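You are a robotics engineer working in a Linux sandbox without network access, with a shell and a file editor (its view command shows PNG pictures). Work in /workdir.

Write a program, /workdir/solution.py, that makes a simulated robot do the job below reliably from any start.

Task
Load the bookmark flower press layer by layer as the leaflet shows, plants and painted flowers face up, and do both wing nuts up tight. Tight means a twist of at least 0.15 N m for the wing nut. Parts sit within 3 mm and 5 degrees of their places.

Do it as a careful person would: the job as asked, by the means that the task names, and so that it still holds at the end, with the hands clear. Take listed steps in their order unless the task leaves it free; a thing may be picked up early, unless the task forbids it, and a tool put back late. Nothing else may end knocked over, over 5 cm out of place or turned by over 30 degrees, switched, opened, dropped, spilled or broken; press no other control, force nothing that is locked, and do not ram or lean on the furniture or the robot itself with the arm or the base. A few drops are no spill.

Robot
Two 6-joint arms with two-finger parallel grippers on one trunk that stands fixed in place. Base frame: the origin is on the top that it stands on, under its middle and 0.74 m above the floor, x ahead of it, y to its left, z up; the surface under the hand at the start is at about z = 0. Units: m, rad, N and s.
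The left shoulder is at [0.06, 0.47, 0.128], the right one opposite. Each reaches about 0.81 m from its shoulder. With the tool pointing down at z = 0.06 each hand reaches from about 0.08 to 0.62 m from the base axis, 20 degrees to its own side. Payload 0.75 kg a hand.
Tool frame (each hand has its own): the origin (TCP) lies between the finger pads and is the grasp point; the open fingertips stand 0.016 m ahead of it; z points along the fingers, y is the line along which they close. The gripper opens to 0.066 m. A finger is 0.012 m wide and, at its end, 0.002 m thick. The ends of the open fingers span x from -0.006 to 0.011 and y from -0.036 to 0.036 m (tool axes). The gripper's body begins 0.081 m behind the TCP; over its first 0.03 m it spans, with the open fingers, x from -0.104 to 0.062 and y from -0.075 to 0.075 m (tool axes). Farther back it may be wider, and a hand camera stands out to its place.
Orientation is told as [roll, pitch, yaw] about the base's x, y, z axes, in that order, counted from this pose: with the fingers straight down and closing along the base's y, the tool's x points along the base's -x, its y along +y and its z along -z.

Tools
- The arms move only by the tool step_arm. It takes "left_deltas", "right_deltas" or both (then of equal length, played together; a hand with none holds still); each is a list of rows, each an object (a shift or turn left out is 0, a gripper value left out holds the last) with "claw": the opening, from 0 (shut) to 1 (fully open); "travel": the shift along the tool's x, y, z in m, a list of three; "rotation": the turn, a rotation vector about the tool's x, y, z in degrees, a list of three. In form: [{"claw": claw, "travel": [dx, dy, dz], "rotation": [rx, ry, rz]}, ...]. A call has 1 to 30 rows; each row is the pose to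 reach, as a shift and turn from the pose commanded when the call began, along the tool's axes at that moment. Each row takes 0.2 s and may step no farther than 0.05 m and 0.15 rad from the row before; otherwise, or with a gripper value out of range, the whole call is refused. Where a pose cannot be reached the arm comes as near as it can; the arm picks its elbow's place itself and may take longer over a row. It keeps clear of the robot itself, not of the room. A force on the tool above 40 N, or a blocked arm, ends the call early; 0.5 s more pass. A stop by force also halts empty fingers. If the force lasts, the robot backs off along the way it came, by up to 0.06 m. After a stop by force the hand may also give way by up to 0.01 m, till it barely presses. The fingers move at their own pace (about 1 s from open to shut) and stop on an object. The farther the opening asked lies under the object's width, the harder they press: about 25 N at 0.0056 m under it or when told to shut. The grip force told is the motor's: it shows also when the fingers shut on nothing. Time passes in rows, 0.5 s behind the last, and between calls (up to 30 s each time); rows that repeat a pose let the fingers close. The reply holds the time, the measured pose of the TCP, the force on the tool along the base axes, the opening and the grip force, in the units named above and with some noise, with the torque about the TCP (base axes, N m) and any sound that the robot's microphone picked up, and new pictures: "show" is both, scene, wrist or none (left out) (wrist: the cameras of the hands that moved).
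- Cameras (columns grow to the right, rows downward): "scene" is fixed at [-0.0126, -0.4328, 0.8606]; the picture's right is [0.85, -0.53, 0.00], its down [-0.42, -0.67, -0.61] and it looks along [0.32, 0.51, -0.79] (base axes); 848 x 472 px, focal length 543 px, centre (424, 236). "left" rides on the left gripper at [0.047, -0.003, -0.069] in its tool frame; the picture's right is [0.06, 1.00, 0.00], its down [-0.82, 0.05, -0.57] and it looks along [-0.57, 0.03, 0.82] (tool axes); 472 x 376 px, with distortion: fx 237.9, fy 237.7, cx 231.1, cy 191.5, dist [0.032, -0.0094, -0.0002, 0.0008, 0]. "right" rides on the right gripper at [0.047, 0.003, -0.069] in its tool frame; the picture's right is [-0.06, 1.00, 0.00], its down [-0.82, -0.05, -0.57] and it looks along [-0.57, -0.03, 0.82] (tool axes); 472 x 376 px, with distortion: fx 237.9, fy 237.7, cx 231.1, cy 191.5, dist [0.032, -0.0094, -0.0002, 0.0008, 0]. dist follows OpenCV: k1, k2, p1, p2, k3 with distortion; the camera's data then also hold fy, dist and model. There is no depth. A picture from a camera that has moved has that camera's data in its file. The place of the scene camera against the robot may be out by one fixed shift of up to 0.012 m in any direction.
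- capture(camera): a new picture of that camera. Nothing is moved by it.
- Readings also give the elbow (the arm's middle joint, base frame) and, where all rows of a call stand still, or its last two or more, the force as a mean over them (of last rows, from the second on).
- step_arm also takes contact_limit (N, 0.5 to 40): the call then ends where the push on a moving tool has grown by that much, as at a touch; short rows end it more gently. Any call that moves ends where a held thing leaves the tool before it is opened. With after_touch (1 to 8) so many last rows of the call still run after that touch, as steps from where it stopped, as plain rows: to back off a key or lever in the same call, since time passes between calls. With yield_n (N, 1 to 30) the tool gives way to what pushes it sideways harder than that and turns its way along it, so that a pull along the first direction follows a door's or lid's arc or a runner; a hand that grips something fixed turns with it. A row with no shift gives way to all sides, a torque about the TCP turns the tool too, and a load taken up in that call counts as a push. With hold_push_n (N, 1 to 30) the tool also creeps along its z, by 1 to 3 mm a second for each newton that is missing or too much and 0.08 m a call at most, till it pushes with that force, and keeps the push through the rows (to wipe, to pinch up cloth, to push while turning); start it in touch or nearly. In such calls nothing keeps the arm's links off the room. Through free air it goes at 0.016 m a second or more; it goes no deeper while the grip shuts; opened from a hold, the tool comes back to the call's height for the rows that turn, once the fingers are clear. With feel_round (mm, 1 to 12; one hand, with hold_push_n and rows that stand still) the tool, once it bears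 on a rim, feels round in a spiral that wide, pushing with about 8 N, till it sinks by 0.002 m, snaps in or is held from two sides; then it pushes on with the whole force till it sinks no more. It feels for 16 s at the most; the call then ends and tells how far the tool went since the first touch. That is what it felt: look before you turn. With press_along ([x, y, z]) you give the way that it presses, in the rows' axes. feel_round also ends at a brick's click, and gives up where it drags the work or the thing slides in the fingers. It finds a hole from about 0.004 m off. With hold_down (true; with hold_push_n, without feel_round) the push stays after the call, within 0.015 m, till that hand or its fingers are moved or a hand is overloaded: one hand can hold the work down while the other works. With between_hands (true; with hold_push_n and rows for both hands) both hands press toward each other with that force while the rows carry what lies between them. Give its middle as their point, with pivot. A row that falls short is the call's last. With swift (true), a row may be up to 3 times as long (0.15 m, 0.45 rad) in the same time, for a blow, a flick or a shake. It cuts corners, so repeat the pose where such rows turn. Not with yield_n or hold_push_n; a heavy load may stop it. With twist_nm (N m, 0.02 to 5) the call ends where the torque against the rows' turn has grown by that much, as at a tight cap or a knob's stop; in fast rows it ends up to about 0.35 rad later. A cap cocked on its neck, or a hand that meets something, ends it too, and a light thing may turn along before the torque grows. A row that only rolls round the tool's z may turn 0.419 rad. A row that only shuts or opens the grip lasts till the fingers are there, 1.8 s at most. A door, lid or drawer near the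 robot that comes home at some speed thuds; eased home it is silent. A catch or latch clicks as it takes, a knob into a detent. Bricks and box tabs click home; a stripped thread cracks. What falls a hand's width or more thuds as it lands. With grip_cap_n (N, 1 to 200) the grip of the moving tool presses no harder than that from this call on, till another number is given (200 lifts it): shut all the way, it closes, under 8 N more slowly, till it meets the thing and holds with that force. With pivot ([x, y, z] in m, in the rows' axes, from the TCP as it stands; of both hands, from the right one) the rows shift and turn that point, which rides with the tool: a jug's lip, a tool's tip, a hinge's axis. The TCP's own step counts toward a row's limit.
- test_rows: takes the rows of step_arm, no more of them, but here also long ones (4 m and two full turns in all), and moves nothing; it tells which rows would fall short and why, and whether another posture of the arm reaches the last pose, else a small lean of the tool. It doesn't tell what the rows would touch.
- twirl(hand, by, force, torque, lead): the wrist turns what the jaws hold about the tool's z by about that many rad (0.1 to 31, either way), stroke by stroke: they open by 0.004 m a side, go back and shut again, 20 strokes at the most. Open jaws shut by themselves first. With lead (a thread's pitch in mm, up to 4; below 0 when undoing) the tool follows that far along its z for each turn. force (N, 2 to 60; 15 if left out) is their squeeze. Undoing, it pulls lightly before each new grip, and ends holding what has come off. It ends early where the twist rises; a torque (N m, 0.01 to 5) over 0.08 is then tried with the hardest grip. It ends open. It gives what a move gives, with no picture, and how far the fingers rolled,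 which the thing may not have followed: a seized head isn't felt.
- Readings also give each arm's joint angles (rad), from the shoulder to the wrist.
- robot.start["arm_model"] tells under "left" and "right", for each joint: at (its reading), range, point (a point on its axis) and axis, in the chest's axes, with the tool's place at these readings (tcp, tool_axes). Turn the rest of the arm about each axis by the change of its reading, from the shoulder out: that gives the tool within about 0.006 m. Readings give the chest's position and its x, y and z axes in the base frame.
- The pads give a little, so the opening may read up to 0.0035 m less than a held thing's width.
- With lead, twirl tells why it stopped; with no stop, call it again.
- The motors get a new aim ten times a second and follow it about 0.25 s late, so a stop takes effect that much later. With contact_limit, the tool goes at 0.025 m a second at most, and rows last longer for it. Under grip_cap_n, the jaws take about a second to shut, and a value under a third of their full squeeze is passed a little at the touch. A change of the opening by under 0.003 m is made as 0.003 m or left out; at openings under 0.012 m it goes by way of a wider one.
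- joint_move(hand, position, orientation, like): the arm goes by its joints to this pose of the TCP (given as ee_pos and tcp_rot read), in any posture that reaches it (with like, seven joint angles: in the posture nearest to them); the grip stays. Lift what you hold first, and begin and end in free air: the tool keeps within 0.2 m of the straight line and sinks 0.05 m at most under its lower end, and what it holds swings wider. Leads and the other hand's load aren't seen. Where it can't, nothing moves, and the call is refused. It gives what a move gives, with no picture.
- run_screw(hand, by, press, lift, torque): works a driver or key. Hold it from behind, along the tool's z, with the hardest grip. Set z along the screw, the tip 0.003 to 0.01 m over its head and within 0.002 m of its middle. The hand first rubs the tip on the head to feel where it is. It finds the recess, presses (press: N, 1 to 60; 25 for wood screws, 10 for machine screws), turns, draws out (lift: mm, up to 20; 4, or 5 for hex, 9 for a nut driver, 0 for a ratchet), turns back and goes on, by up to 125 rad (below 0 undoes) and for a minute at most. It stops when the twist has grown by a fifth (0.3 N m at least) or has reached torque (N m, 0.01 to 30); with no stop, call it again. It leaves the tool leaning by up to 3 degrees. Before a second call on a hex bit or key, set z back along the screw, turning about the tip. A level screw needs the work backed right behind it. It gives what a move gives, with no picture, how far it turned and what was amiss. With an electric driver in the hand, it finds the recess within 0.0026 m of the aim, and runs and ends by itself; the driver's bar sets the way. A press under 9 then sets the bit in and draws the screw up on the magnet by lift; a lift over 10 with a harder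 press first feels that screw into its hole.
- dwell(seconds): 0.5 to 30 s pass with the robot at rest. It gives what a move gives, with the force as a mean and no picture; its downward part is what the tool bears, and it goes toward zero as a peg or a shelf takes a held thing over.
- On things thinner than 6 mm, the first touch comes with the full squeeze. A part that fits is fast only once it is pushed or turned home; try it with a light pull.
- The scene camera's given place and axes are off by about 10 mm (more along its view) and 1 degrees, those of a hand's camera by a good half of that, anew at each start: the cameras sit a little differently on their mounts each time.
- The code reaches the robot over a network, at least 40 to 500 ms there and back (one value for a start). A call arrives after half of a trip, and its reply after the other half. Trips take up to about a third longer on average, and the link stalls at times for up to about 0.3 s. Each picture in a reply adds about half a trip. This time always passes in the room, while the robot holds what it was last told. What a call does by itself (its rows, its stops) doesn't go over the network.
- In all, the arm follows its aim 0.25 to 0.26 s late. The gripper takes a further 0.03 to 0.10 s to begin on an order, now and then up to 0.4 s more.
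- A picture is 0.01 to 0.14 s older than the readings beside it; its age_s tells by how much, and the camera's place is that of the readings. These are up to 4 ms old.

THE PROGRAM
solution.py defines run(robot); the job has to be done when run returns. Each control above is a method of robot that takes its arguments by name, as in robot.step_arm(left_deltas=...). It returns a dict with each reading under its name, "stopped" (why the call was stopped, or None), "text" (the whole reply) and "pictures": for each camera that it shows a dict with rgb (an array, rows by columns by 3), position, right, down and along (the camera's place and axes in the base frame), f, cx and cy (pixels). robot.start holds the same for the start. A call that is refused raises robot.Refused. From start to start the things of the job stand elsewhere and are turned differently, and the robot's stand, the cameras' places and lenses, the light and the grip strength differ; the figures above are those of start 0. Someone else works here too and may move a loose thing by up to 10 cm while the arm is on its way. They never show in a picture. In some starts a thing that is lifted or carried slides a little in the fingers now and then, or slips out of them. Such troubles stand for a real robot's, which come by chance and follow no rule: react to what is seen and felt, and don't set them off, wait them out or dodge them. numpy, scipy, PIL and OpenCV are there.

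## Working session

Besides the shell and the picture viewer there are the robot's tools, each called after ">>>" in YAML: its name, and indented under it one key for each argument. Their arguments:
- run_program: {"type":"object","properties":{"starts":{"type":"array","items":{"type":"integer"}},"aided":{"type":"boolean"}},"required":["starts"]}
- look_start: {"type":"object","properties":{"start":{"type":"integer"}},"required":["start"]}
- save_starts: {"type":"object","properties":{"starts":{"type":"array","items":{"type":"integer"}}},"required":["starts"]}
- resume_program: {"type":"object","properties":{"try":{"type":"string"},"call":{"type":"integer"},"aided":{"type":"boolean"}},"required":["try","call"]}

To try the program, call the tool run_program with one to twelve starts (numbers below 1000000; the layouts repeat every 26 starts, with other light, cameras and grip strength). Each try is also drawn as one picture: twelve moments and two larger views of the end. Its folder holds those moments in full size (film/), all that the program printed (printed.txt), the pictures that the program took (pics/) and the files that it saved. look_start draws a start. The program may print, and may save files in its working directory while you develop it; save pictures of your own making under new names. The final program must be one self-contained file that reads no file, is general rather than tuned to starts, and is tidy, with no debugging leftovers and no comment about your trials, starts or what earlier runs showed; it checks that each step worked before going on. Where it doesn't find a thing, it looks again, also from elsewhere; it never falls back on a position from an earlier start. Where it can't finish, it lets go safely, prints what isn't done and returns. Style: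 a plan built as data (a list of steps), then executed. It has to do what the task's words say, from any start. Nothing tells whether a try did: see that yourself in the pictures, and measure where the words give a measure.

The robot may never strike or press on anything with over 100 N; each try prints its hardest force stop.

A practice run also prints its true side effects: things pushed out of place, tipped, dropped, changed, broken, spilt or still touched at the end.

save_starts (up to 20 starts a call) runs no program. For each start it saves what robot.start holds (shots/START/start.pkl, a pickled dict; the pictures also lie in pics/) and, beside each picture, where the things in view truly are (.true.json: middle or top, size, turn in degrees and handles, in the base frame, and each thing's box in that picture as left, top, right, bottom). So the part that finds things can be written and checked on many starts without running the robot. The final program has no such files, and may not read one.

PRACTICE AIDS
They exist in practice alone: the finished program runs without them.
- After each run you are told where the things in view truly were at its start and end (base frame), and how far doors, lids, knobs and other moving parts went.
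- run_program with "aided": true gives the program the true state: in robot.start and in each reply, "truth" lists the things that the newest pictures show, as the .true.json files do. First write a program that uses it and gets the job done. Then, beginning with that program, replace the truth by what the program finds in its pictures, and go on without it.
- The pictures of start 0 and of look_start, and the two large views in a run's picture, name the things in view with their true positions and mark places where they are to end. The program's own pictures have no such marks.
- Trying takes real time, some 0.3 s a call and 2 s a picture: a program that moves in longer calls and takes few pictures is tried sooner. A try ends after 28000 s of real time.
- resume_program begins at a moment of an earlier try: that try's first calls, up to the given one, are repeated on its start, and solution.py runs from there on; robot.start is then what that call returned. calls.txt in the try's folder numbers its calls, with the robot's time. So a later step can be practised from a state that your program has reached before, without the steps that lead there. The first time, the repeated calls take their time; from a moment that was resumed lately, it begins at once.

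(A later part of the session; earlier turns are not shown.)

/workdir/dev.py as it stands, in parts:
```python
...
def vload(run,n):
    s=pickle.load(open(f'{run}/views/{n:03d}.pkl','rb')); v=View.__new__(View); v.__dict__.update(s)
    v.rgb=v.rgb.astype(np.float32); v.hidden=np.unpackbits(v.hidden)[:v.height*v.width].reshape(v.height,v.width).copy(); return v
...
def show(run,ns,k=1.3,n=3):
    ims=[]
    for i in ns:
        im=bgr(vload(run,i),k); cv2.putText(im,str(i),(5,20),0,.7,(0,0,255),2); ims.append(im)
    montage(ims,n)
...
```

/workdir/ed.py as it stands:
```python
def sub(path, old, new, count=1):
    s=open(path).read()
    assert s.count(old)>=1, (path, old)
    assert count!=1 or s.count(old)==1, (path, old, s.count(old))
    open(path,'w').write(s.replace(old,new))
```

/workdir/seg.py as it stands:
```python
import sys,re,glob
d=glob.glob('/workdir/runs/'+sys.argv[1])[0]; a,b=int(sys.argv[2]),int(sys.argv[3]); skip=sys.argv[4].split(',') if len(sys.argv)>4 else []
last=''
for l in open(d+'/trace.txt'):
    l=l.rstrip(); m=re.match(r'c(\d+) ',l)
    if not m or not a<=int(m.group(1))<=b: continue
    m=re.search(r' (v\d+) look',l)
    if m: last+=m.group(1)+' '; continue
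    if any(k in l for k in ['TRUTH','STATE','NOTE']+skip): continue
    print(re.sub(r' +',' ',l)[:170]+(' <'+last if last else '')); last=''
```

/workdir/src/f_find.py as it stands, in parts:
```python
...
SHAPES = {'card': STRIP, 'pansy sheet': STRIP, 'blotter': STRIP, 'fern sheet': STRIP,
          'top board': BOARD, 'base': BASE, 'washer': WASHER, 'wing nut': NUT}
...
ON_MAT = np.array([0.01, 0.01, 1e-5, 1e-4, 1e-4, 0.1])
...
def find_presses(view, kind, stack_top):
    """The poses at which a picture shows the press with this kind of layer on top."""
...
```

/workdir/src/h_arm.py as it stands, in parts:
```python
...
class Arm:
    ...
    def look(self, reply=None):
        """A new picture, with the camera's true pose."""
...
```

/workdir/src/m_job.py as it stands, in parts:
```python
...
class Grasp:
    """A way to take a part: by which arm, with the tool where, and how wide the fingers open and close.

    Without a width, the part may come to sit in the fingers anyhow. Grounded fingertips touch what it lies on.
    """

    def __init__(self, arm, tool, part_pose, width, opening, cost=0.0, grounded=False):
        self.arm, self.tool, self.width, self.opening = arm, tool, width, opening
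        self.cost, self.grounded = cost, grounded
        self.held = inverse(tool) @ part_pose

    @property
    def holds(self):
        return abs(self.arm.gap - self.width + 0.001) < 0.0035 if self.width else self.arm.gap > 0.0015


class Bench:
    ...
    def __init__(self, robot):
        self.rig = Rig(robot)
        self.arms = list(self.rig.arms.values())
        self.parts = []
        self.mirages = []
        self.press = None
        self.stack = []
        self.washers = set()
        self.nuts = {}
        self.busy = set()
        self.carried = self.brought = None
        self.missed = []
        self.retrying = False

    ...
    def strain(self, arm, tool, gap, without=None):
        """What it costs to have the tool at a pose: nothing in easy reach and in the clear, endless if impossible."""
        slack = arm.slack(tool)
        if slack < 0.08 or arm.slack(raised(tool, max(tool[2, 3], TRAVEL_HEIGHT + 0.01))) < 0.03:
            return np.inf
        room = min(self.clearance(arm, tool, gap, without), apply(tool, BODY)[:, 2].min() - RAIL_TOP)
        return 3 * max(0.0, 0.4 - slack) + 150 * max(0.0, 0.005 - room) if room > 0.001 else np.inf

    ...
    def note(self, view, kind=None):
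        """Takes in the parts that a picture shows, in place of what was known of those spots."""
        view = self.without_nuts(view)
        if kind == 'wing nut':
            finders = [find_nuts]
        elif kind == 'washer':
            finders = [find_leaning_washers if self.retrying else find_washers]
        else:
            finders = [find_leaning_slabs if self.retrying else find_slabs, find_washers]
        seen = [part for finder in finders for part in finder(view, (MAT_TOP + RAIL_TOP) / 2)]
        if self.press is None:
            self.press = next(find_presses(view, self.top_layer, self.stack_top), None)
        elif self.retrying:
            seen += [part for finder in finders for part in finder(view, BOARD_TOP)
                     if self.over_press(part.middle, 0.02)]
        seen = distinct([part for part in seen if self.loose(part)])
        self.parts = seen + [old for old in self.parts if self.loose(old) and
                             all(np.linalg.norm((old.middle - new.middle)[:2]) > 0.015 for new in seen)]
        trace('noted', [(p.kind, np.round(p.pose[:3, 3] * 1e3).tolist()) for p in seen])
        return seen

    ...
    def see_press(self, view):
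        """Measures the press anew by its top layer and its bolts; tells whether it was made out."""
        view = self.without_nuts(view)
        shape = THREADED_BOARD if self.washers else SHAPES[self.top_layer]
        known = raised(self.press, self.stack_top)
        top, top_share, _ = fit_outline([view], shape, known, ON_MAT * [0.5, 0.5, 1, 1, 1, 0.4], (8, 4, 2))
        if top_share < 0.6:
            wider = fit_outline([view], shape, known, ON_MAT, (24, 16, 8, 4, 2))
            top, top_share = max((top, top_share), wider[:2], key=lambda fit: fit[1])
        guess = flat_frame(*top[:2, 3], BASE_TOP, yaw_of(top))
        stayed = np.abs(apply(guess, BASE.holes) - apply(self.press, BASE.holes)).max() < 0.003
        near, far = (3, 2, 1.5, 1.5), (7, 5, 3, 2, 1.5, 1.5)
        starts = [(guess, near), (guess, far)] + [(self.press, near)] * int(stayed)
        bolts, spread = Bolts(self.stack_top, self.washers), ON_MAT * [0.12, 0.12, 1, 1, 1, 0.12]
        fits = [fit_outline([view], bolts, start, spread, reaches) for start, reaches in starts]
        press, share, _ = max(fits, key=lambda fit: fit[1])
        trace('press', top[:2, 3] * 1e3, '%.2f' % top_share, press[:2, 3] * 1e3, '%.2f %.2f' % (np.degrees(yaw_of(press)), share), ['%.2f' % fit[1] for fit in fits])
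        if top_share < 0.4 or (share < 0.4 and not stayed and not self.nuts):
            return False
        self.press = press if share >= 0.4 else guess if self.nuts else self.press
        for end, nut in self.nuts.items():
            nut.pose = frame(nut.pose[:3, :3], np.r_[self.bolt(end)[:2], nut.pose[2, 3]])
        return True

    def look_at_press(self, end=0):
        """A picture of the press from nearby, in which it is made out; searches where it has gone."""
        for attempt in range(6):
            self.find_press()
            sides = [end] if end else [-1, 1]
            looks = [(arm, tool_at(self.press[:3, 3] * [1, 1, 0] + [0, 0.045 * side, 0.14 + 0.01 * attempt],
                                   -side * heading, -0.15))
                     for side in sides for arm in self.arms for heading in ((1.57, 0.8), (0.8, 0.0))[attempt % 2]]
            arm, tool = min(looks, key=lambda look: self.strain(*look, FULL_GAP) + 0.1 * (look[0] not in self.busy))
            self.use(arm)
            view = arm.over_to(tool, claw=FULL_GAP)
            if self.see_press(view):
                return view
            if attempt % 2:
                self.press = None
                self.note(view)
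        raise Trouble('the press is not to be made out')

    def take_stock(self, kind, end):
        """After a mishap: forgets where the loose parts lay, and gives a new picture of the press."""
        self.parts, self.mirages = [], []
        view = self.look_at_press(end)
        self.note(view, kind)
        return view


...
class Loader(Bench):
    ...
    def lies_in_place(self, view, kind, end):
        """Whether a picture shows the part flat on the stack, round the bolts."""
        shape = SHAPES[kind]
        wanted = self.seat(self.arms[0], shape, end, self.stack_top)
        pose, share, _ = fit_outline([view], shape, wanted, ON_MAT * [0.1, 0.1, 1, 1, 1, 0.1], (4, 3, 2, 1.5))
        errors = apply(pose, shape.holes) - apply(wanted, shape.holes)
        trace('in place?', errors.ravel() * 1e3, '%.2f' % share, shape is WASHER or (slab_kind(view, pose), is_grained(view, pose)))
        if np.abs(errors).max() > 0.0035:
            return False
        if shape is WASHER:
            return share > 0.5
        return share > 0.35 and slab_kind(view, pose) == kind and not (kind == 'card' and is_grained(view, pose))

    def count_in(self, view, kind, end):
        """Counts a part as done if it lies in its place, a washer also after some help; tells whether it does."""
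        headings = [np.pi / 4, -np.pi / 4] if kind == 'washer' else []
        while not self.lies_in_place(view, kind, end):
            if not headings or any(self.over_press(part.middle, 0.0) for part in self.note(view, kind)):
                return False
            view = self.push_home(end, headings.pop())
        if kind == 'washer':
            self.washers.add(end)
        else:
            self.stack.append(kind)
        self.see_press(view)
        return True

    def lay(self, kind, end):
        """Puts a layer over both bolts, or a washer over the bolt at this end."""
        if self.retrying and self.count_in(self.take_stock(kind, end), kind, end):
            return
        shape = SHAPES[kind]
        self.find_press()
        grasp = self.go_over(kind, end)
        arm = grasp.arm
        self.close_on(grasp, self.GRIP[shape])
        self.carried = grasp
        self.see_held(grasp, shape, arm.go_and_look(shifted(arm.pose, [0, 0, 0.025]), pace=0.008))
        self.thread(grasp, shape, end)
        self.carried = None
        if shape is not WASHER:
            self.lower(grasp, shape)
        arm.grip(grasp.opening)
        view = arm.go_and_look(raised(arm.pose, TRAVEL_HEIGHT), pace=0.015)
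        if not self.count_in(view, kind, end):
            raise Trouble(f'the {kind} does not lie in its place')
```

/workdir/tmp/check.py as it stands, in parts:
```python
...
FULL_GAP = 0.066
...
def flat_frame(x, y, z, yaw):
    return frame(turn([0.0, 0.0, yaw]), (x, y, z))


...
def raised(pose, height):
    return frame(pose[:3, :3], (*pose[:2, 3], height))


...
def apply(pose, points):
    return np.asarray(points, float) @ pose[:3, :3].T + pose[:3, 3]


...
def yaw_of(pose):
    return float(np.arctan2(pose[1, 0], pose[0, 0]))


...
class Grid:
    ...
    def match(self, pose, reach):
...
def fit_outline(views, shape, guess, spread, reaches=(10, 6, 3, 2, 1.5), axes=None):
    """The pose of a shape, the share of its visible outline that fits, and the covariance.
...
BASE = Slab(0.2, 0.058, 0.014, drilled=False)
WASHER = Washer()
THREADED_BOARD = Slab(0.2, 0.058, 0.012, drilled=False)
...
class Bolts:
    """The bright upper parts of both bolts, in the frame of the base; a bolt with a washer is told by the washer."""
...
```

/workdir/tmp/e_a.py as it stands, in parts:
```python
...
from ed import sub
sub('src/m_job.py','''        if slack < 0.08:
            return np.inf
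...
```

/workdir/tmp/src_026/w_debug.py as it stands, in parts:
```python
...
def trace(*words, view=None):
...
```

```bash
cd /workdir; cat > t.py <<'E'
from ed import sub
f='src/m_job.py'
sub(f,"        self.stack = []\n","        self.stack = []\n        self.pending = None\n")
sub(f,'''    @property
    def top_layer(self):
        return self.stack[-1] if self.stack else 'base'
''','''    def tops(self):
        """What may lie uppermost on the press, and how high: after a mishap also the layer that is being laid."""
        yield self.stack[-1] if self.stack else 'base', self.stack_top
        if self.retrying and self.pending:
            yield self.pending, self.stack_top + SHAPES[self.pending].height
''')
sub(f,"            self.press = next(find_presses(view, self.top_layer, self.stack_top), None)\n",
"            self.press = next((press for top in self.tops() for press in find_presses(view, *top)), None)\n")
sub(f,'''        shape = THREADED_BOARD if self.washers else SHAPES[self.top_layer]
        known = raised(self.press, self.stack_top)
        top, top_share, _ = fit_outline([view], shape, known, ON_MAT * [0.5, 0.5, 1, 1, 1, 0.4], (8, 4, 2))
        if top_share < 0.6:
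            wider = fit_outline([view], shape, known, ON_MAT, (24, 16, 8, 4, 2))
            top, top_share = max((top, top_share), wider[:2], key=lambda fit: fit[1])
''','''        searches = [(ON_MAT * [0.5, 0.5, 1, 1, 1, 0.4], (8, 4, 2)), (ON_MAT, (24, 16, 8, 4, 2))]
        top, top_share = None, -1.0
        for search, (kind, height) in itertools.product(searches, self.tops()):
            if top_share < 0.6:
                shape = THREADED_BOARD if self.washers else SHAPES[kind]
                found = fit_outline([view], shape, raised(self.press, height), *search)
                top, top_share = max((top, top_share), found[:2], key=lambda fit: fit[1])
''')
sub(f,"bolts, spread = Bolts(self.stack_top, self.washers),","bolts, spread = Bolts(top[2, 3], self.washers),")
sub(f,'''        """A picture of the press from nearby, in which it is made out; searches where it has gone."""''',
'''        """A near picture in which the press is made out, by the hands in turn; searches where it has gone."""''')
sub(f,"self.strain(*look, FULL_GAP) + 0.1 * (look[0] not in self.busy))","self.strain(*look, FULL_GAP) + 0.3 * (look[0] in self.busy))")
sub(f,'''            self.stack.append(kind)
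''','''            self.stack.append(kind)
        self.pending = None
''')
sub(f,'''        if self.retrying and self.count_in(self.take_stock(kind, end), kind, end):
            return
        shape = SHAPES[kind]
''','''        shape = SHAPES[kind]
        self.pending = None if shape is WASHER else kind
        if self.retrying and self.count_in(self.take_stock(kind, end), kind, end):
            return
''')
E
python t.py; grep -n "top_layer" src/*.py; python seg.py 029_start152 0 2000 settle,held,lower,noted,stroke,wrench,"on bolt" | cut -c1-130 | head -120
```

```text
c6 t12 === STEP ('lay', 'card', 0) <v1 v2 
c14 t39 gripped 0.0534 off [0.4 0.2 0.4 4.4 3.2 0.1] <v3 v4 v5 
c16 t45 press [-15.3 -0.2] 0.85 [-15.4 0.1] 90.01 0.60 ['0.60', '0.60', '0.60'] <v6 v7 
c25 t0 entry [ 0.9 0.9 -4.7 0.9 0.9 -8.3] pitch 0.00 [-3.6 4.6 2. ] <v8 v9 v10 
c30 t66 in place? [0.1 0.4 0. 1. 0.4 0. ] 0.77 ('card', np.False_) <v11 
c30 t66 press [-14.8 0.5] 0.78 [-15.3 0.1] 90.02 0.85 ['0.85', '0.85', '0.85']
c30 t66 === STEP ('lay', 'pansy sheet', 0)
c38 t86 gripped 0.0534 off [ 0.6 0.2 -0.1 -8.6 -12.9 -5.1] <v12 v13 
c40 t92 press [-14.3 1.4] 0.69 [-15.2 -0.3] 89.86 0.65 ['0.46', '0.65', '0.65'] <v14 v15 
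c55 t0 entry [ 0.2 0.2 -4. 0.4 0.2 -5.2] pitch -0.19 [2.2 1.8 4.7] <v16 v17 v18 
c60 t120 in place? [ 0.414 -0.053 0.001 0.439 -0.053 0. ] 0.68 ('pansy sheet', np.True_) <v19 
c60 t120 press [-14.7 -0.3] 0.80 [-15.1 -0. ] 89.95 0.85 ['0.85', '0.84', '0.84']
c60 t120 === STEP ('lay', 'blotter', 0)
c67 t138 gripped 0.0534 off [ 0.1 0.4 -0.6 1.3 0.7 3.8] <v20 v21 
c69 t144 press [-14.2 -0.6] 0.88 [-15.4 0.1] 90.01 0.84 ['0.77', '0.84', '0.84'] <v22 v23 
c81 t0 entry [-0.5 -0.1 -3.3 -0.1 -0.1 -5.7] pitch 0.00 [-2.5 4.2 2.4] <v24 v25 v26 
c86 t167 in place? [-0.161 -0.139 0. 0.344 -0.138 0.001] 0.93 ('blotter', np.False_) <v27 
c86 t167 press [-15.3 -0.1] 0.91 [-15.3 0.3] 90.03 0.96 ['0.96', '0.96', '0.96']
c86 t167 === STEP ('lay', 'card', 0)
c94 t187 gripped 0.0534 off [ 0.2 -0.4 -0.6 18.9 -0.7 3.3] <v28 v29 
c96 t193 press [-14.8 0.7] 0.79 [-15.2 -0.2] 89.85 0.83 ['0.83', '0.83', '0.83'] <v30 v31 
c102 t0 entry [-0.5 -0.5 -4.2 -0.1 -0.5 -7.5] pitch -0.21 [ -7.8 -10.8 -0.8] <v32 v33 v34 
c106 t207 in place? [-0.676 0.262 0.001 0.369 0.262 0.001] 0.74 ('card', np.False_) <v35 
c106 t207 press [-15.3 0.6] 0.76 [-15.1 -0.1] 89.93 0.81 ['0.81', '0.81', '0.80']
c106 t207 === STEP ('lay', 'fern sheet', 0)
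c114 t227 gripped 0.0534 off [ 1.2 -0.5 -0. -3.2 0.1 -7.2] <v36 v37 
c116 t233 press [-14.9 -0.2] 0.81 [-15.5 0.2] 90.04 0.88 ['0.88', '0.88', '0.87'] <v38 v39 
c132 t0 entry [ 0.4 0.7 -4.8 0.6 0.7 -7.7] pitch 0.00 [-2.1 3.7 1.8] <v40 v41 v42 
c136 t259 in place? [-0.053 0.036 0.001 -0.257 0.036 0.001] 0.94 ('fern sheet', np.True_) <v43 
c136 t259 press [-15.7 0.2] 0.94 [-15.3 0.3] 90.09 0.85 ['0.85', '0.85', '0.85']
c136 t259 === STEP ('lay', 'blotter', 0)
c143 t278 gripped 0.0534 off [ 0.3 0. -0.1 -14.6 -7.2 -2.1] <v44 v45 
c145 t284 press [-15.1 0.5] 0.67 [-15.4 -0.2] 89.86 0.59 ['0.58', '0.59', '0.59'] <v46 v47 
c160 t0 entry [-0. -0.1 -6.6 -0.1 -0.1 -8. ] pitch -0.19 [-10.6 -16.8 -2.7] <v48 v49 v50 
c163 t307 in place? [-0.4 1.3 0. -0.1 1.3 0. ] 0.79 ('blotter', np.False_) <v51 
c163 t307 press [-15.7 1.3] 0.83 [-15.1 0. ] 90.00 0.90 ['0.89', '0.89', '0.90']
c163 t307 === STEP ('lay', 'top board', 0)
c170 t325 gripped 0.0573 off [ 0.6 0.2 0.3 3.4 -0.5 -2.8] <v52 v53 
c172 t330 press [-15.4 1. ] 0.75 [-15.5 0.3] 90.04 0.94 ['0.94', '0.94', '0.94'] <v54 v55 
c182 t0 entry [-0.9 0.9 -3.8 -0.3 1. -7.3] pitch 0.00 [-4.8 6.8 -1.6] <v56 v57 v58 
c186 t349 in place? [-0.129 -0.636 0. 0.081 -0.636 0.001] 0.93 ('top board', np.False_) <v59 
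c186 t349 press [-15.5 -0.4] 0.92 [-15.5 0.3] 90.02 0.90 ['0.90', '0.90', '0.90']
c186 t349 === STEP ('lay', 'washer', -1)
c196 t370 gripped 0.0191 off [-0.6 0.5 -0.6 3. 29.7 1.8] <v60 v61 
c198 t375 press [-15. -0.2] 0.93 [-15.2 0.4] 89.93 0.72 ['0.72', '0.72', '0.72'] <v62 v63 
c211 t0 entry [-0.4 -0.4 -4.8] pitch -0.17 [-5.8 -9.8 -0.2] <v64 v65 v66 
c213 t394 in place? [-0.218 -0.226 -0. ] 0.69 True <v67 
c213 t394 press [-15.1 -0.5] 1.00 [-15.6 0.2] 90.04 1.00 ['1.00', '1.00', '1.00']
c213 t394 === STEP ('lay', 'washer', 1)
c220 t409 gripped 0.0191 off [-0.3 0.1 0.3 4.2 1.7 1.3] <v68 v69 
c222 t414 press [-15.1 -1. ] 1.00 [-15. 0.2] 90.27 0.94 ['0.94', '0.94', '0.94'] <v70 v71 
c229 t0 entry [-0.4 0.6 -4.8] pitch -0.01 [-3.4 2.3 1.8] <v72 v73 v74 
c231 t427 in place? [-0.416 0.682 -0. ] 0.88 True <v75 
c231 t427 press [-15.2 -0.8] 1.00 [-15.3 0.8] 90.38 1.00 ['1.00', '1.00', '1.00']
c231 t427 === STEP ('fasten', 'wing nut', -1)
c234 t439 nut [-115.5 -132.5 14.3] axis [0.3 1. 0. ] wings [-0.9 0.3 0.3] 0.85 <v76 v77 v78 
c234 t439 plan 0.67 0 pinch 0.00
c235 t448 take nut left lean -38 moved [-0. -0.1 0.2 -5.6 0.3 2.3] grip [ 5.1 0. 12.3] 0.298109043193026 <v79 
c239 t455 gripped 0.0313 off [-0.4 0.3 0.7 1. 4.8 -5.7]
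c240 t457 set down (-0.11, -0.08) axis [0.2 0.1 1. ] wings [-0.726 0.685 0.058] 0 0.08787124352078846 <v80 
c249 t486 nut [-112.5 -80.8 7.8] axis [ 0. -0. 1.] wings [ 0.76 -0.649 -0.007] 0.81 <v81 v82 v83 v84 
c251 t496 take nut right lean 0 moved [ 0. 0.2 -0.1 2.9 -5.2 0.2] grip [0. 0. 9.] 0.1 <v85 
c259 t506 gripped 0.0319 off [ 0.2 -0.7 -0.4 2.9 -0. 0.6]
c261 t515 press [-15.7 -0.8] 1.00 [-15.7 0.7] 90.20 0.97 ['0.95', '0.95', '0.97'] <v86 v87 
c272 t0 dipped [-0.3 -0.3 -1.3] [21. 12.6] [-13.7 -20.8 -4.4] <v88 v89 v90 
c273 t534 started [ 0.5 -0.1 -2.9] [ 5.8 -6.6] [ -9. -13.2 -1.1] 0.04608361850456572 <v91 
c275 t542 press [-15. -0.7] 0.93 [-15.1 1.1] 90.45 1.00 ['1.00', '1.00', '0.96'] <v92 
c279 t548 gripped 0.0576 off [ 0.5 0.7 0.3 12.8 3. 6.5]
c341 t697 pushed 3.50 0.0 <v93 v94 v95 v96 v97 v98 v99 v100 v101 v102 v103 v104 v105 v106 v107 v108 v109 v110 v111 v112 v113 v114 
c357 t724 pushed 0.99 0.42880593119630933 <v119 v120 v121 
c363 t0 press [-11. -1.] 0.79 [-11.5 -0.4] 90.88 0.83 ['0.83', '0.83'] <v122 
c363 t0 === STEP ('fasten', 'wing nut', 1)
c368 t746 nut [-104.4 69. 13.8] axis [0.519 0.855 0.004] wings [ 0.828 -0.501 -0.251] 0.92 <v123 v124 
c368 t746 plan 1.05 1.5707963267948966 pinch 0.01
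c369 t757 take nut left lean 0 moved [-0.2 -0.5 -0.3 9.4 9.1 10.9] grip [ 3. 0. 11.] 0.14999999999999988 <v125 
c377 t768 gripped 0.0319 off [-0.9 -0.3 -0. -4.2 12. -7.3]
c378 t770 set down (-0.11, 0.125) axis [0.49 0.872 0.001] wings [ 0.833 -0.468 -0.296] 1.5707963267948966 0.0011385325944086588 <v
c386 t794 nut [-112.6 125.4 17.4] axis [ 0.482 0.743 -0.466] wings [-0.835 0.551 0.015] 0.74 <v127 v128 v129 v130 
c386 t794 plan 0.75 0 pinch 0.03
c387 t806 take nut left lean 38 moved [-0.1 0.1 -0.1 0.1 -1.1 -2.9] grip [-0.2 -0. 13.8] 0.0 <v131 
c391 t812 gripped 0.0325 off [ 1. 0.3 0.2 0. -7.1 -6.8]
c392 t814 set down (-0.11, 0.08) axis [0.283 0.497 0.82 ] wings [-0.876 0.482 0.01 ] 0 0.006334435555400298 <v132 
c401 t844 nut [-113.1 73.3 7.9] axis [-0. 0. 1.] wings [ 0.883 -0.469 0.002] 0.86 <v133 v134 v135 v136 
c402 t850 take nut left lean 0 moved [-0.1 -0.1 -0. -0.2 2.5 1.1] grip [0. 0. 9.] 0.0 <v137 
c405 t855 gripped 0.0319 off [ 0.3 0.5 0.7 6.3 0.3 -1.5]
c408 t867 press [-11.6 -0.2] 1.00 [-11.8 0.5] 90.87 1.00 ['1.00', '1.00', '1.00'] <v138 v139 
c415 t0 dipped [ 0.6 -0. -1.4] [-3.5 -2.6] [-4.3 3.3 7.5] <v140 v141 v142 
c416 t882 started [ 0.9 -0.3 -2.4] [ -3.4 -23.4] [-2.1 3.1 4.6] 0.06162718075809106 <v143 
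c418 t889 press [-4.6 0. ] 0.88 [-4.6 0. ] 94.55 0.00 ['0.00', '0.00'] <v144 
c423 t896 gripped 0.0576 off [ 1.6 0.8 0.2 10.9 -6.2 4.8]
c476 t1033 pushed 0.89 0.4869902469321577 <v145 v146 v147 v148 v149 v150 v151 v152 v153 v154 v155 v156 v157 v158 v159 v160 v161 v1
c482 t0 press [-3.2 1.2] 1.00 [-3.2 1.2] 94.92 0.00 ['0.00', '0.00', '0.00'] <v171 
```

```bash
cd /workdir; python -c "
from dev import *
show('runs/029_start152',[141,142,143,144,145,146],1.0,3)
"; grep -E "^c41[3-9] |^c42[0-3] " runs/029_start152/joints.txt | cut -c1-260; grep -E "^ *(41[4-8])[ :]" runs/029_start152/calls.txt | cut -c1-200; sed -n 145,387p src/h_arm.py
```

```text
c413 l n5 daim   -0.5    3.3    0.2    0.8   -3.2    0.3 | dq    0.5    1.2   -1.4   -1.1    2.0    0.8 | lag   -1.1   -1.0   -5.2    1.0   -3.8   -3.9 | sag   -0.6  -16.8   -6.6   -0.1   -1.8   -3.1 | gap 31.9 F [-5.   5.5  3.3]
c414 l n5 daim    0.5    3.3   -1.4   -1.1    2.0    0.8 | dq   -0.0    0.6   -0.5   -0.0   -0.1   -0.0 | lag   -0.6    1.8   -6.1   -0.1   -1.8   -3.1 | sag   -0.6  -16.8   -6.6   -0.1   -1.8   -3.1 | gap 31.9 F [-4.3  3.3  7.5]
c416 l n23 daim    0.0    0.0    0.0    0.0    0.0 -5195.8 | dq   -0.4    3.6    1.7   -2.0   -3.6 -5190.1 | lag   -0.2   -1.8   -7.7    1.9    1.9   -8.7 | sag   -0.6  -16.8   -6.6   -0.1   -1.8   -3.1 | gap 31.9 F [-2.1  3.1  4.6]
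c417 l n3 daim   -0.4  -14.9    1.2   -2.0   -3.7    5.6 | dq   -0.0   -0.0    0.1    0.0   -0.1   -2.0 | lag   -0.6  -16.7   -6.7   -0.1   -1.7   -1.1 | sag   -0.6  -16.8   -6.6   -0.1   -1.8   -3.1 | gap 43.0 F [ 1.3 -2.9  0.1]
c418 r n23 daim  138.3  644.8 -292.2  906.6 -748.4 -2065.9 | dq  136.5  632.4 -294.0  892.7 -743.5 -2049.2 | lag   -1.1   -3.8   -1.0   14.9   -0.3  -11.1 | sag    0.1  -13.0   -7.3    0.0    0.0    0.6 | gap 65.7 F [2.1 1.5 4.4]
c419 r n2 daim  -43.4   64.6  -65.4   36.4   69.7 -103.0 | dq  -43.0   66.8  -53.9   38.9   69.3 -102.1 | lag   -1.5   -5.9  -12.5   12.4    0.1  -12.0 | sag   -1.6  -14.1   -7.3    4.0    1.1   -2.5 | gap 65.7 F [-9.3 -8.4  1.2]
c420 r n2 daim    0.8   -9.3    5.1   18.9   -0.2  -15.9 | dq    0.5    0.7    0.1   26.2   -3.1  -23.0 | lag   -1.1  -15.9   -7.5    5.1    3.1   -4.9 | sag   -0.7  -15.2   -7.4    5.9   -0.1   -4.1 | gap 65.7 F [3.5 2.8 1. ]
c421 r n5 daim    7.7   41.1   16.8   14.8  -32.7  -31.4 | dq    0.5   32.9   11.6   15.6  -22.1  -36.1 | lag    6.1   -7.7   -2.3    4.3   -7.5   -0.2 | sag   -0.7  -15.2   -7.4    5.1   -0.1   -3.1 | gap 65.7 F [-3.  -4.1  2.1]
c422 r n2 daim   -6.7   -9.3   -5.0   14.4    5.7  -15.1 | dq    1.0   -0.6    1.6   16.8   -4.6  -16.8 | lag   -1.6  -16.4   -9.0    1.9    2.7    1.5 | sag   -0.7  -17.0   -7.3    3.9   -1.9   -0.4 | gap 65.7 F [-0.1 -0.2  0.3]
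c423 r n3 daim    1.0   -0.6    1.6    0.9   -4.6   -0.1 | dq   -0.4    1.5   -2.5    0.2   -1.9   -4.0 | lag   -0.3  -18.5   -4.8    2.5    0.0    5.4 | sag   -0.7  -17.0   -7.3    2.7   -1.9    1.4 | gap 57.6 F [2.  2.3 0.1]
414 876.0 s step_arm
415 876.3 s capture
416 881.9 s step_arm
417 883.6 s step_arm
418 889.0 s step_arm
    def lost(self):
        """Whether the grid has shown far from where it was expected, twice running."""
        return self.doubts > 1

    def look(self, reply=None):
        """A new picture, with the camera's true pose."""
        view = self.picture(reply)
        hide_fingers(view, self.mount, self.gap)
        drift = 0.0004 + 0.001 * min(np.abs(self.joints - self.looked_from).max(), 1.0)
        self.looked_from = self.joints
        self.cover[6:12, 6:12] += drift ** 2 * np.eye(6)
        guess, slope = self._camera()
        doubt = slope @ self.cover @ slope.T
        seen, cover, count = Grid(view).locate(guess, 2 * np.sqrt(np.diag(doubt)) + ([0.003] * 3 + [0.012] * 3))
        noise = 0.5 * cover + np.diag(np.square([0.0001] * 3 + [0.0005] * 3))
        surprise = difference(seen, guess)
        odd = surprise @ np.linalg.solve(doubt + noise, surprise)
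        if count >= 150:
            self.doubts = self.doubts + 1 if np.linalg.norm(surprise[:3]) > 0.022 else 0
        if self.lost:
            raise Trouble(f'the {self.hand} arm is not where its readings put it')
        if count >= 150 and not self.doubts:
            if odd > 30:
                self.cover[6:12, 6:12] += drift ** 2 * min(odd / 6, 100) * np.eye(6)
            self._absorb(seen, noise)
        view.pose = self.pose @ self.mount
        view.tool = self.pose
        trace('look', self.hand, 'n', count, 'surprise', surprise * 1e3, 'odd %.0f' % odd, 'tool', view.tool[:3, 3] * 1e3, view=view)
        return view

    # ------------------------------------------------------------ moving

    def spaced(self, aims):
        """The aims, with more put between those that lie too far apart for one row."""
        rows = [self.aim]
        for aim in aims:
            step = difference(self.chain.forward(aim), self.chain.forward(rows[-1]))
            most = 0.415 if np.array_equal(aim[:5], rows[-1][:5]) else 0.145
            count = int(max(np.linalg.norm(step[:3]) / 0.048, np.linalg.norm(step[3:]) / most)) + 1
            rows += list(np.linspace(rows[-1], aim, count + 1)[1:])
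        return rows[1:]

    def send(self, aims, claw=None, claw_from=0, show=False, **options):
        """Plays rows of joint aims; raises Trouble where the arm is stopped or falls short."""
        aims, reply = self.spaced(aims), None
        for first in range(0, len(aims), 30):
            origin = inverse(self.chain.forward(self.aim))
            rows = []
            for number, aim in enumerate(aims[first:first + 30], first):
                step = origin @ self.chain.forward(aim)
                rows.append({'travel': step[:3, 3].tolist(), 'rotation': np.degrees(turn_of(step)).tolist()})
                if claw is not None and number >= claw_from:
                    rows[-1]['claw'] = float(np.clip(claw / FULL_GAP, 0.0, 1.0))
            last = first + 30 >= len(aims)
            reply = self.rig.call('step_arm', show='wrist' if show and last else 'none',
                                  **{self.hand + '_deltas': rows}, **options)
            self.aim = aims[first:first + 30][-1]
            trace_joints(self, rows)
            short = [reply[key] for key in reply if 'out of reach' in key]
            if reply['stopped'] or short:
                for arm in self.rig.arms.values() if reply['stopped'] else [self]:
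                    arm.aim, arm.adrift = arm.joints.copy(), True
                raise Trouble(f"the {self.hand} arm stopped: {reply['stopped'] or short[0]}")
        return reply

    def path(self, targets, pace):
        """Readings along straight lines through the targets, a row apart."""
        joints, pose, rows = self.joints, self.pose, []
        for target in targets:
            goal = self.joints_for(target)
            if goal is not None:
                goal[5] = wrap(goal[5])
            if goal is None or abs(goal[5]) > self.chain.limits[5, 1] - 0.02:
                raise Trouble(f'the {self.hand} arm cannot reach {np.round(target[:3, 3], 3)}')
            swept = [self.pose_at(joints + (goal - joints) * k / 8) for k in range(9)]
            turned = max(np.linalg.norm(difference(a, b)[3:]) for a, b in zip(swept, swept[1:])) * 8
            count = int(np.ceil(max(np.linalg.norm(target[:3, 3] - pose[:3, 3]) / pace, turned / 0.115, 1)))
            for share in np.arange(1, count + 1) / count:
                between = joints + (goal - joints) * share
                on_line = frame(self.pose_at(between)[:3, :3], pose[:3, 3] + (target - pose)[:3, 3] * share)
                exact = self.joints_for(on_line, between)
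                rows.append(between if exact is None else exact)
            joints, pose = goal, target
        return rows

    def follow(self, rows, hold=1, **options):
        """Leads the joints through these readings, with their friction made up for."""
        before, aims = self.joints, []
        reached, way = before, np.zeros(6)
        for joints in rows:
            moving = np.abs(joints - reached) > 0.5 * self.SCATTER
            way = np.where(moving, np.sign(joints - reached), way)
            reached = np.where(moving, joints, reached)
            aims.append(reached + self.sag + way * self.DRAG)
        reply = self.send(aims + aims[-1:] * hold, **options)
        self.learn_sag(way, (self.joints - before) * way > 2 * self.SCATTER, 0.4)
        return reply

    def learn_sag(self, way, slid, rate):
        """Joints that have just slid show how far off their aim they balance."""
        self.sag += rate * slid * np.clip(self.aim - self.joints - way * self.DRAG - self.sag, -0.01, 0.01)

    def go(self, *targets, pace=0.035, **options):
        return self.follow(self.path(targets, pace), **options)

    def rise(self, height, **options):
        """Lifts the tool straight up till its point is at this height."""
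        if self.pose[2, 3] < height - 0.004:
            self.go(raised(self.pose, height), **options)

    def over_to(self, target, look=True, **options):
        """Goes to a pose by way of free air, and looks there."""
        if self.adrift:
            self.rise(TRAVEL_HEIGHT + 0.01, pace=0.015)
            self.reset_to(self.chain.forward(self.joints + self.SAG))
        height = max(TRAVEL_HEIGHT, min(target[2, 3], self.pose[2, 3]))
        way = difference(target, self.pose)
        aside = np.linalg.norm(way[:2]) >= 0.015 or np.linalg.norm(way[3:]) >= 0.2
        stops = [raised(pose, height) for pose in (self.pose, target) if aside and pose[2, 3] < height - 0.004]
        return (self.go_and_look if look else self.go)(*stops, target, **options)

    def go_and_look(self, *targets, **options):
        return self.look(self.go(*targets, show=True, hold=2, **options))

    def grip(self, gap, **options):
        """Sets the fingers, with the joints aimed where they balance."""
        return self.send([self.joints + self.sag] * 3, claw=gap, claw_from=1, **options)

    @property
    def roll(self):
        """The last joint's angle, counted clockwise as seen from behind the tool."""
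        return self.clockwise * self.joints[5]

    def roll_to(self, roll, pace, hold=2, **options):
        """Turns the last joint alone; the fingers, if they are to be set, go first."""
        goal = np.r_[self.aim[:5], self.clockwise * roll]
        rows = np.linspace(self.aim, goal, int(np.ceil(abs(goal[5] - self.aim[5]) / pace)) + 1)
        return self.send(list(rows[0 if 'claw' in options else 1:]) + [goal] * hold, **options)

    def swivel(self, angle, about, pace, **options):
        """Turns the tool clockwise round an axis that lies this far along its x."""
        axis, aims = self.pose @ frame(None, (about, 0, 0)), []
        for step in np.linspace(0, angle, int(np.ceil(abs(angle) / pace)) + 1)[1:]:
            near = self.joints + np.r_[np.zeros(5), self.clockwise * step]
            joints = self.joints_for(axis @ flat_frame(0, 0, 0, step) @ frame(None, (-about, 0, 0)), near)
            aims.append(self.aim + (near if joints is None else joints) - self.joints)
        return self.send(aims + aims[-1:], **options)

    def bear_down(self, lead):
        """Aims the joints where they balance, but the shoulder this far (rad) beyond, to press lightly."""
        self.send([self.joints + self.sag + [0, lead, 0, 0, 0, 0]])

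    def sunk(self, joints, points, height):
        """The joints with the shoulder alone turned till the points are at this mean height."""
        joints = joints.copy()
        for _ in range(2):
            here, lower = (apply(self.pose_at(joints + [0, step, 0, 0, 0, 0]), points)[:, 2].mean()
                           for step in (0, 1e-3))
            joints[1] += 1e-3 * (height - here) / (lower - here)
        return joints

    def misfit(self, joints, target, points, limits, above):
        """The errors of points riding with the tool, and of its lean and height, each over its limit."""
        wanted = apply(target, points)
        height = apply(self.pose_at(joints), points)[:, 2].mean() - wanted[:, 2].mean()
        if above:
            joints = self.sunk(joints, points, wanted[:, 2].mean())
        pose = self.pose_at(joints)
        errors = (apply(pose, points) - wanted) / [limits[0], limits[0], limits[1]]
        hover = (height - above) / (0.55 * above) if above else 0.0
        return errors, np.r_[difference(pose, target)[3:] / limits[2], hover]

    def dip(self, points, height, tries=3):
        """Lowers the points to a height by the shoulder alone, so that no other joint can slip them aside."""
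        for extra in 0.001 * np.arange(tries):
            start = self.joints
            goal = self.sunk(start, points, height - extra)
            self.follow([start + (goal - start) * share for share in (0.25, 0.5, 0.75, 1.0)])
            if apply(self.pose, points)[:, 2].mean() < height + 0.0008:
                return

    def settle(self, target, points=((0, 0, TIP),), limits=(0.0006, 0.0015, 0.03), above=0.0, tries=24):
        """Nudges the sticky joints till the points are within the limits (sideways, in height, lean).

        With above, the tool stays about that far over the target, placed so that a dip will bring it there.
        """
        boost, asked = np.zeros(6), np.zeros(6)
        for attempt in range(tries + 1):
            errors, lean = self.misfit(self.joints, target, points, limits, above)
            worst = max(np.linalg.norm(errors[:, :2], axis=1).max(), np.abs(errors[:, 2]).max(), np.abs(lean).max())
            near = worst <= 1.0 + 0.07 * max(0, attempt - 6)
            if near or attempt == tries:
                trace('settle', attempt, 'worst %.2f' % worst)
                return near
            error = np.r_[errors.ravel(), lean]
            slope = np.array([np.concatenate(self.misfit(self.joints + step, target, points, limits, above), None)
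                              - error for step in 1e-5 * np.eye(6)]).T / 1e-5
            best, change = np.inf, None
            for chosen in map(np.array, itertools.product((False, True), repeat=6)):
                if chosen.any():
                    step = np.linalg.lstsq(slope[:, chosen], -error, rcond=None)[0]
                    cost = np.sum((error + slope[:, chosen] @ step) ** 2)
                    cost += np.sum((slope * self.SCATTER)[:, chosen] ** 2)
                    if cost < best:
                        best, change = cost, np.zeros(6)
                        change[chosen] = step
            way, before = np.sign(change), self.joints
            boost = np.where(way == asked, np.minimum(boost, 0.012), 0.0)
            aim = before + change + self.sag + way * (self.DRAG + boost)
            self.send([(self.aim + aim) / 2, aim])
            moved = (self.joints - before) * way
            boost = np.where(moved < 0.4 * np.abs(change), boost + 0.8 * self.SCATTER + 0.3 * np.abs(change), 0.0)
            asked = way
            self.learn_sag(way, moved > self.SCATTER, 0.3)

    def reset_to(self, told):
        """Goes by the joints to a pose as the readings give it, after which the aim is known exactly."""
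        angles = Rotation.from_matrix(told[:3, :3] @ TOOL_DOWN).as_euler('xyz')
        like = self.chain.solve(told, self.joints)
        self.adrift = False
        self.rig.call('joint_move', hand=self.hand, position=told[:3, 3].tolist(), orientation=angles.tolist(),
                      like=np.insert(self.joints if like is None else like, 2, 0.0).tolist())
        aim, self.sag = self.chain.solve(told, self.joints), self.SAG.copy()
        self.aim = self.joints + self.sag if aim is None else aim


class Rig:
    """The robot with both its arms."""

    def __init__(self, robot):
        self.robot = robot
        self.arms = {hand: Arm(self, hand) for hand in ('left', 'right')}

    def call(self, control, **arguments):
        try:
            reply = getattr(self.robot, control)(**arguments)
        except self.robot.Refused as refusal:
            raise Trouble(f'{control} was refused: {refusal}') from refusal
        for arm in self.arms.values():
            if arm.hand + '_ee_pos' in reply:
                arm.read(reply)
        record(control, arguments, reply)
        return reply
```

View /workdir/tmp/a.png

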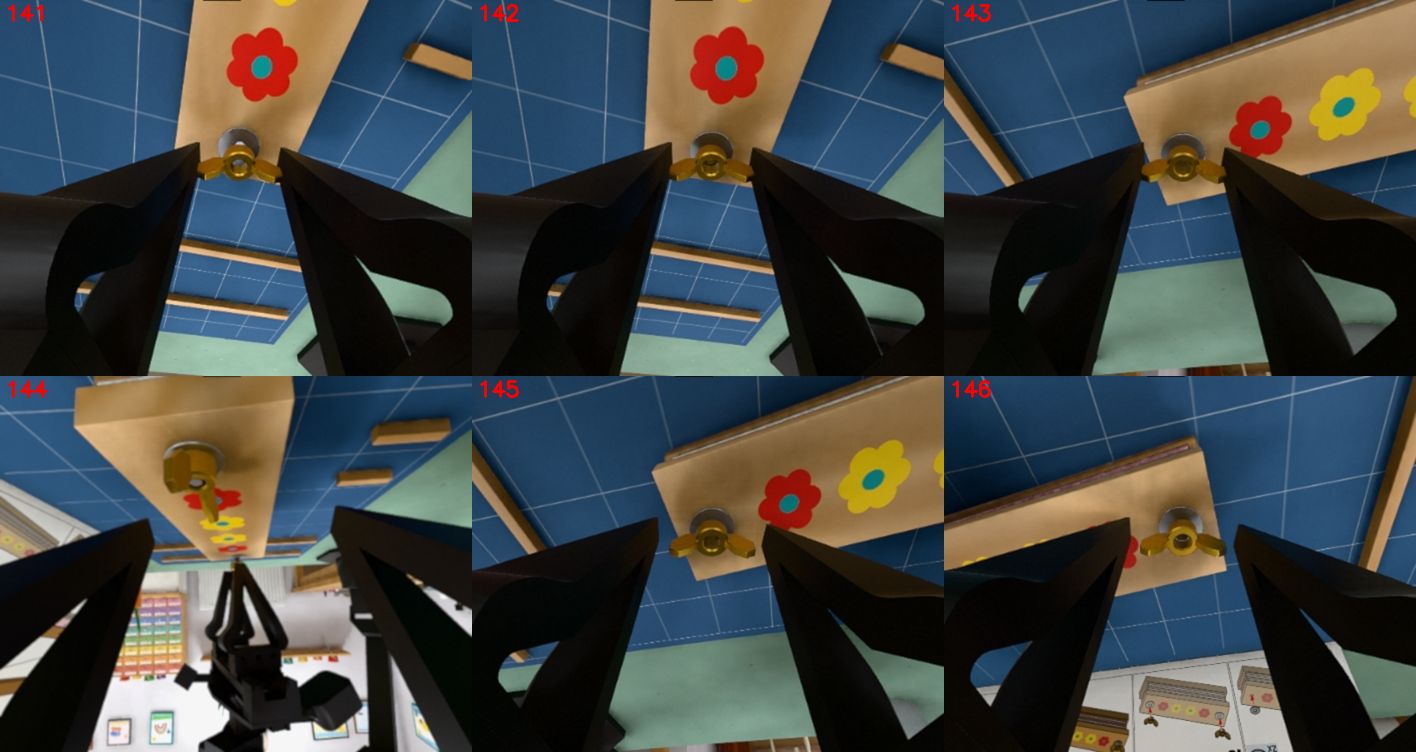

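```bash
cd /workdir; cat > t.py <<'E'
from dev import *
import re
def track(run,lo,hi):
    run=glob.glob('runs/'+run)[0]
    calls={}
    for l in open(run+'/trace.txt'):
        m=re.match(r'c(\d+) t\d+ v(\d+) look (\w+) n (\d+)',l)
        if m: calls[int(m.group(2))]=(int(m.group(1)),m.group(3),m.group(4))
    p=flat_frame(-.013,0,.058,np.pi/2)
    for n in range(lo,hi):
        if n not in calls: break
        v=vload(run,n)
        q,s,c=max((fit_outline([v],THREADED_BOARD,p,ON_MAT,r) for r in((8,4,2),(24,16,8,4,2))),key=lambda f:f[1])
        if s>.6:
            p=q; print(n,calls[n],(q[:2,3]*1e3).round(1),'%.1f'%np.degrees(yaw_of(q)),'ends x',(apply(q,BASE.holes)[:,0]*1e3).round(1),'%.2f'%s)
track('029_start152',88,96); track('029_start152',112,123); track('029_start152',138,150); track('029_start152',165,172)
E
python t.py
```

```text
88 (262, 'right', '969') [-15.6  -0.7] 90.4 ends x [-15.1 -16.1] 0.87
89 (270, 'right', '961') [-15.6  -0.6] 90.5 ends x [-15.  -16.3] 0.89
90 (272, 'right', '930') [-15.5  -0.6] 90.4 ends x [-14.9 -16. ] 0.90
91 (273, 'right', '1692') [-15.2  -0.5] 90.6 ends x [-14.4 -16. ] 1.00
92 (275, 'left', '1143') [-15.   -0.7] 90.4 ends x [-14.4 -15.7] 0.88
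93 (281, 'right', '1848') [-15.   -0.4] 90.2 ends x [-14.7 -15.3] 1.00
94 (282, 'right', '1555') [-14.9  -2.6] 90.3 ends x [-14.5 -15.3] 0.87
95 (284, 'right', '1717') [-14.5  -0.9] 90.5 ends x [-13.8 -15.2] 1.00
112 (320, 'right', '1536') [-12.3   0.1] 90.8 ends x [-11.2 -13.5] 0.89
113 (322, 'right', '1706') [-12.2  -1. ] 91.0 ends x [-10.7 -13.7] 0.97
114 (323, 'right', '1563') [-11.8  -3.1] 90.9 ends x [-10.6 -13.1] 0.84
115 (328, 'right', '1721') [-12.   -0.8] 91.0 ends x [-10.5 -13.5] 1.00
116 (329, 'right', '1510') [-11.8  -3.3] 90.9 ends x [-10.5 -13. ] 0.82
117 (332, 'right', '1146') [-11.6  -0.6] 90.7 ends x [-10.5 -12.6] 1.00
118 (333, 'right', '1543') [-11.7  -3.1] 90.9 ends x [-10.4 -13. ] 0.82
119 (343, 'right', '1863') [-11.4  -0.5] 90.9 ends x [-10.1 -12.7] 0.97
120 (344, 'right', '1726') [-11.5  -2.2] 91.1 ends x [ -9.9 -13.2] 0.96
121 (345, 'right', '1620') [-11.4  -2.8] 91.1 ends x [ -9.8 -13. ] 0.78
122 (363, 'right', '2086') [-11.   -1.8] 90.7 ends x [-10. -12.] 0.85
139 (408, 'left', '1683') [-11.6  -0.3] 90.8 ends x [-10.5 -12.7] 0.88
140 (409, 'left', '1584') [-11.5 -10.3] 90.7 ends x [-10.5 -12.4] 0.77
141 (411, 'left', '1564') [-11.4  -8.3] 90.7 ends x [-10.4 -12.4] 0.74
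142 (415, 'left', '1527') [-5.2  0.5] 94.3 ends x [  1.1 -11.4] 0.81
143 (416, 'left', '948') [-4.9 -0.2] 94.5 ends x [  1.6 -11.5] 0.94
144 (418, 'right', '1055') [-4.6  0. ] 94.6 ends x [  2.  -11.2] 0.83
145 (425, 'left', '1011') [-3.8 -0.3] 95.2 ends x [  3.7 -11.4] 0.94
146 (426, 'left', '1470') [-3.4 -0.3] 95.0 ends x [  3.9 -10.6] 0.95
147 (428, 'left', '958') [-2.9  0.3] 95.0 ends x [  4.3 -10.1] 0.96
148 (429, 'left', '1468') [-2.5  0.1] 94.9 ends x [ 4.7 -9.6] 0.95
149 (431, 'left', '968') [-3.3  0.6] 95.3 ends x [  4.4 -11. ] 0.86
165 (459, 'left', '952') [-3.   1.4] 95.0 ends x [  4.3 -10.2] 0.98
166 (460, 'left', '1462') [-2.7  1.2] 94.9 ends x [ 4.3 -9.8] 0.94
167 (462, 'left', '938') [-3.5  1.5] 95.2 ends x [  4. -11.] 0.89
168 (463, 'left', '1459') [-3.6  1.5] 95.1 ends x [  3.9 -11. ] 0.94
169 (466, 'left', '1920') [-3.1  1.6] 95.0 ends x [  4.1 -10.4] 1.00
170 (467, 'left', '1744') [-3.6  3. ] 95.0 ends x [  3.6 -10.8] 0.91
171 (482, 'left', '2409') [-3.2  1.1] 94.9 ends x [  3.9 -10.3] 0.97
```

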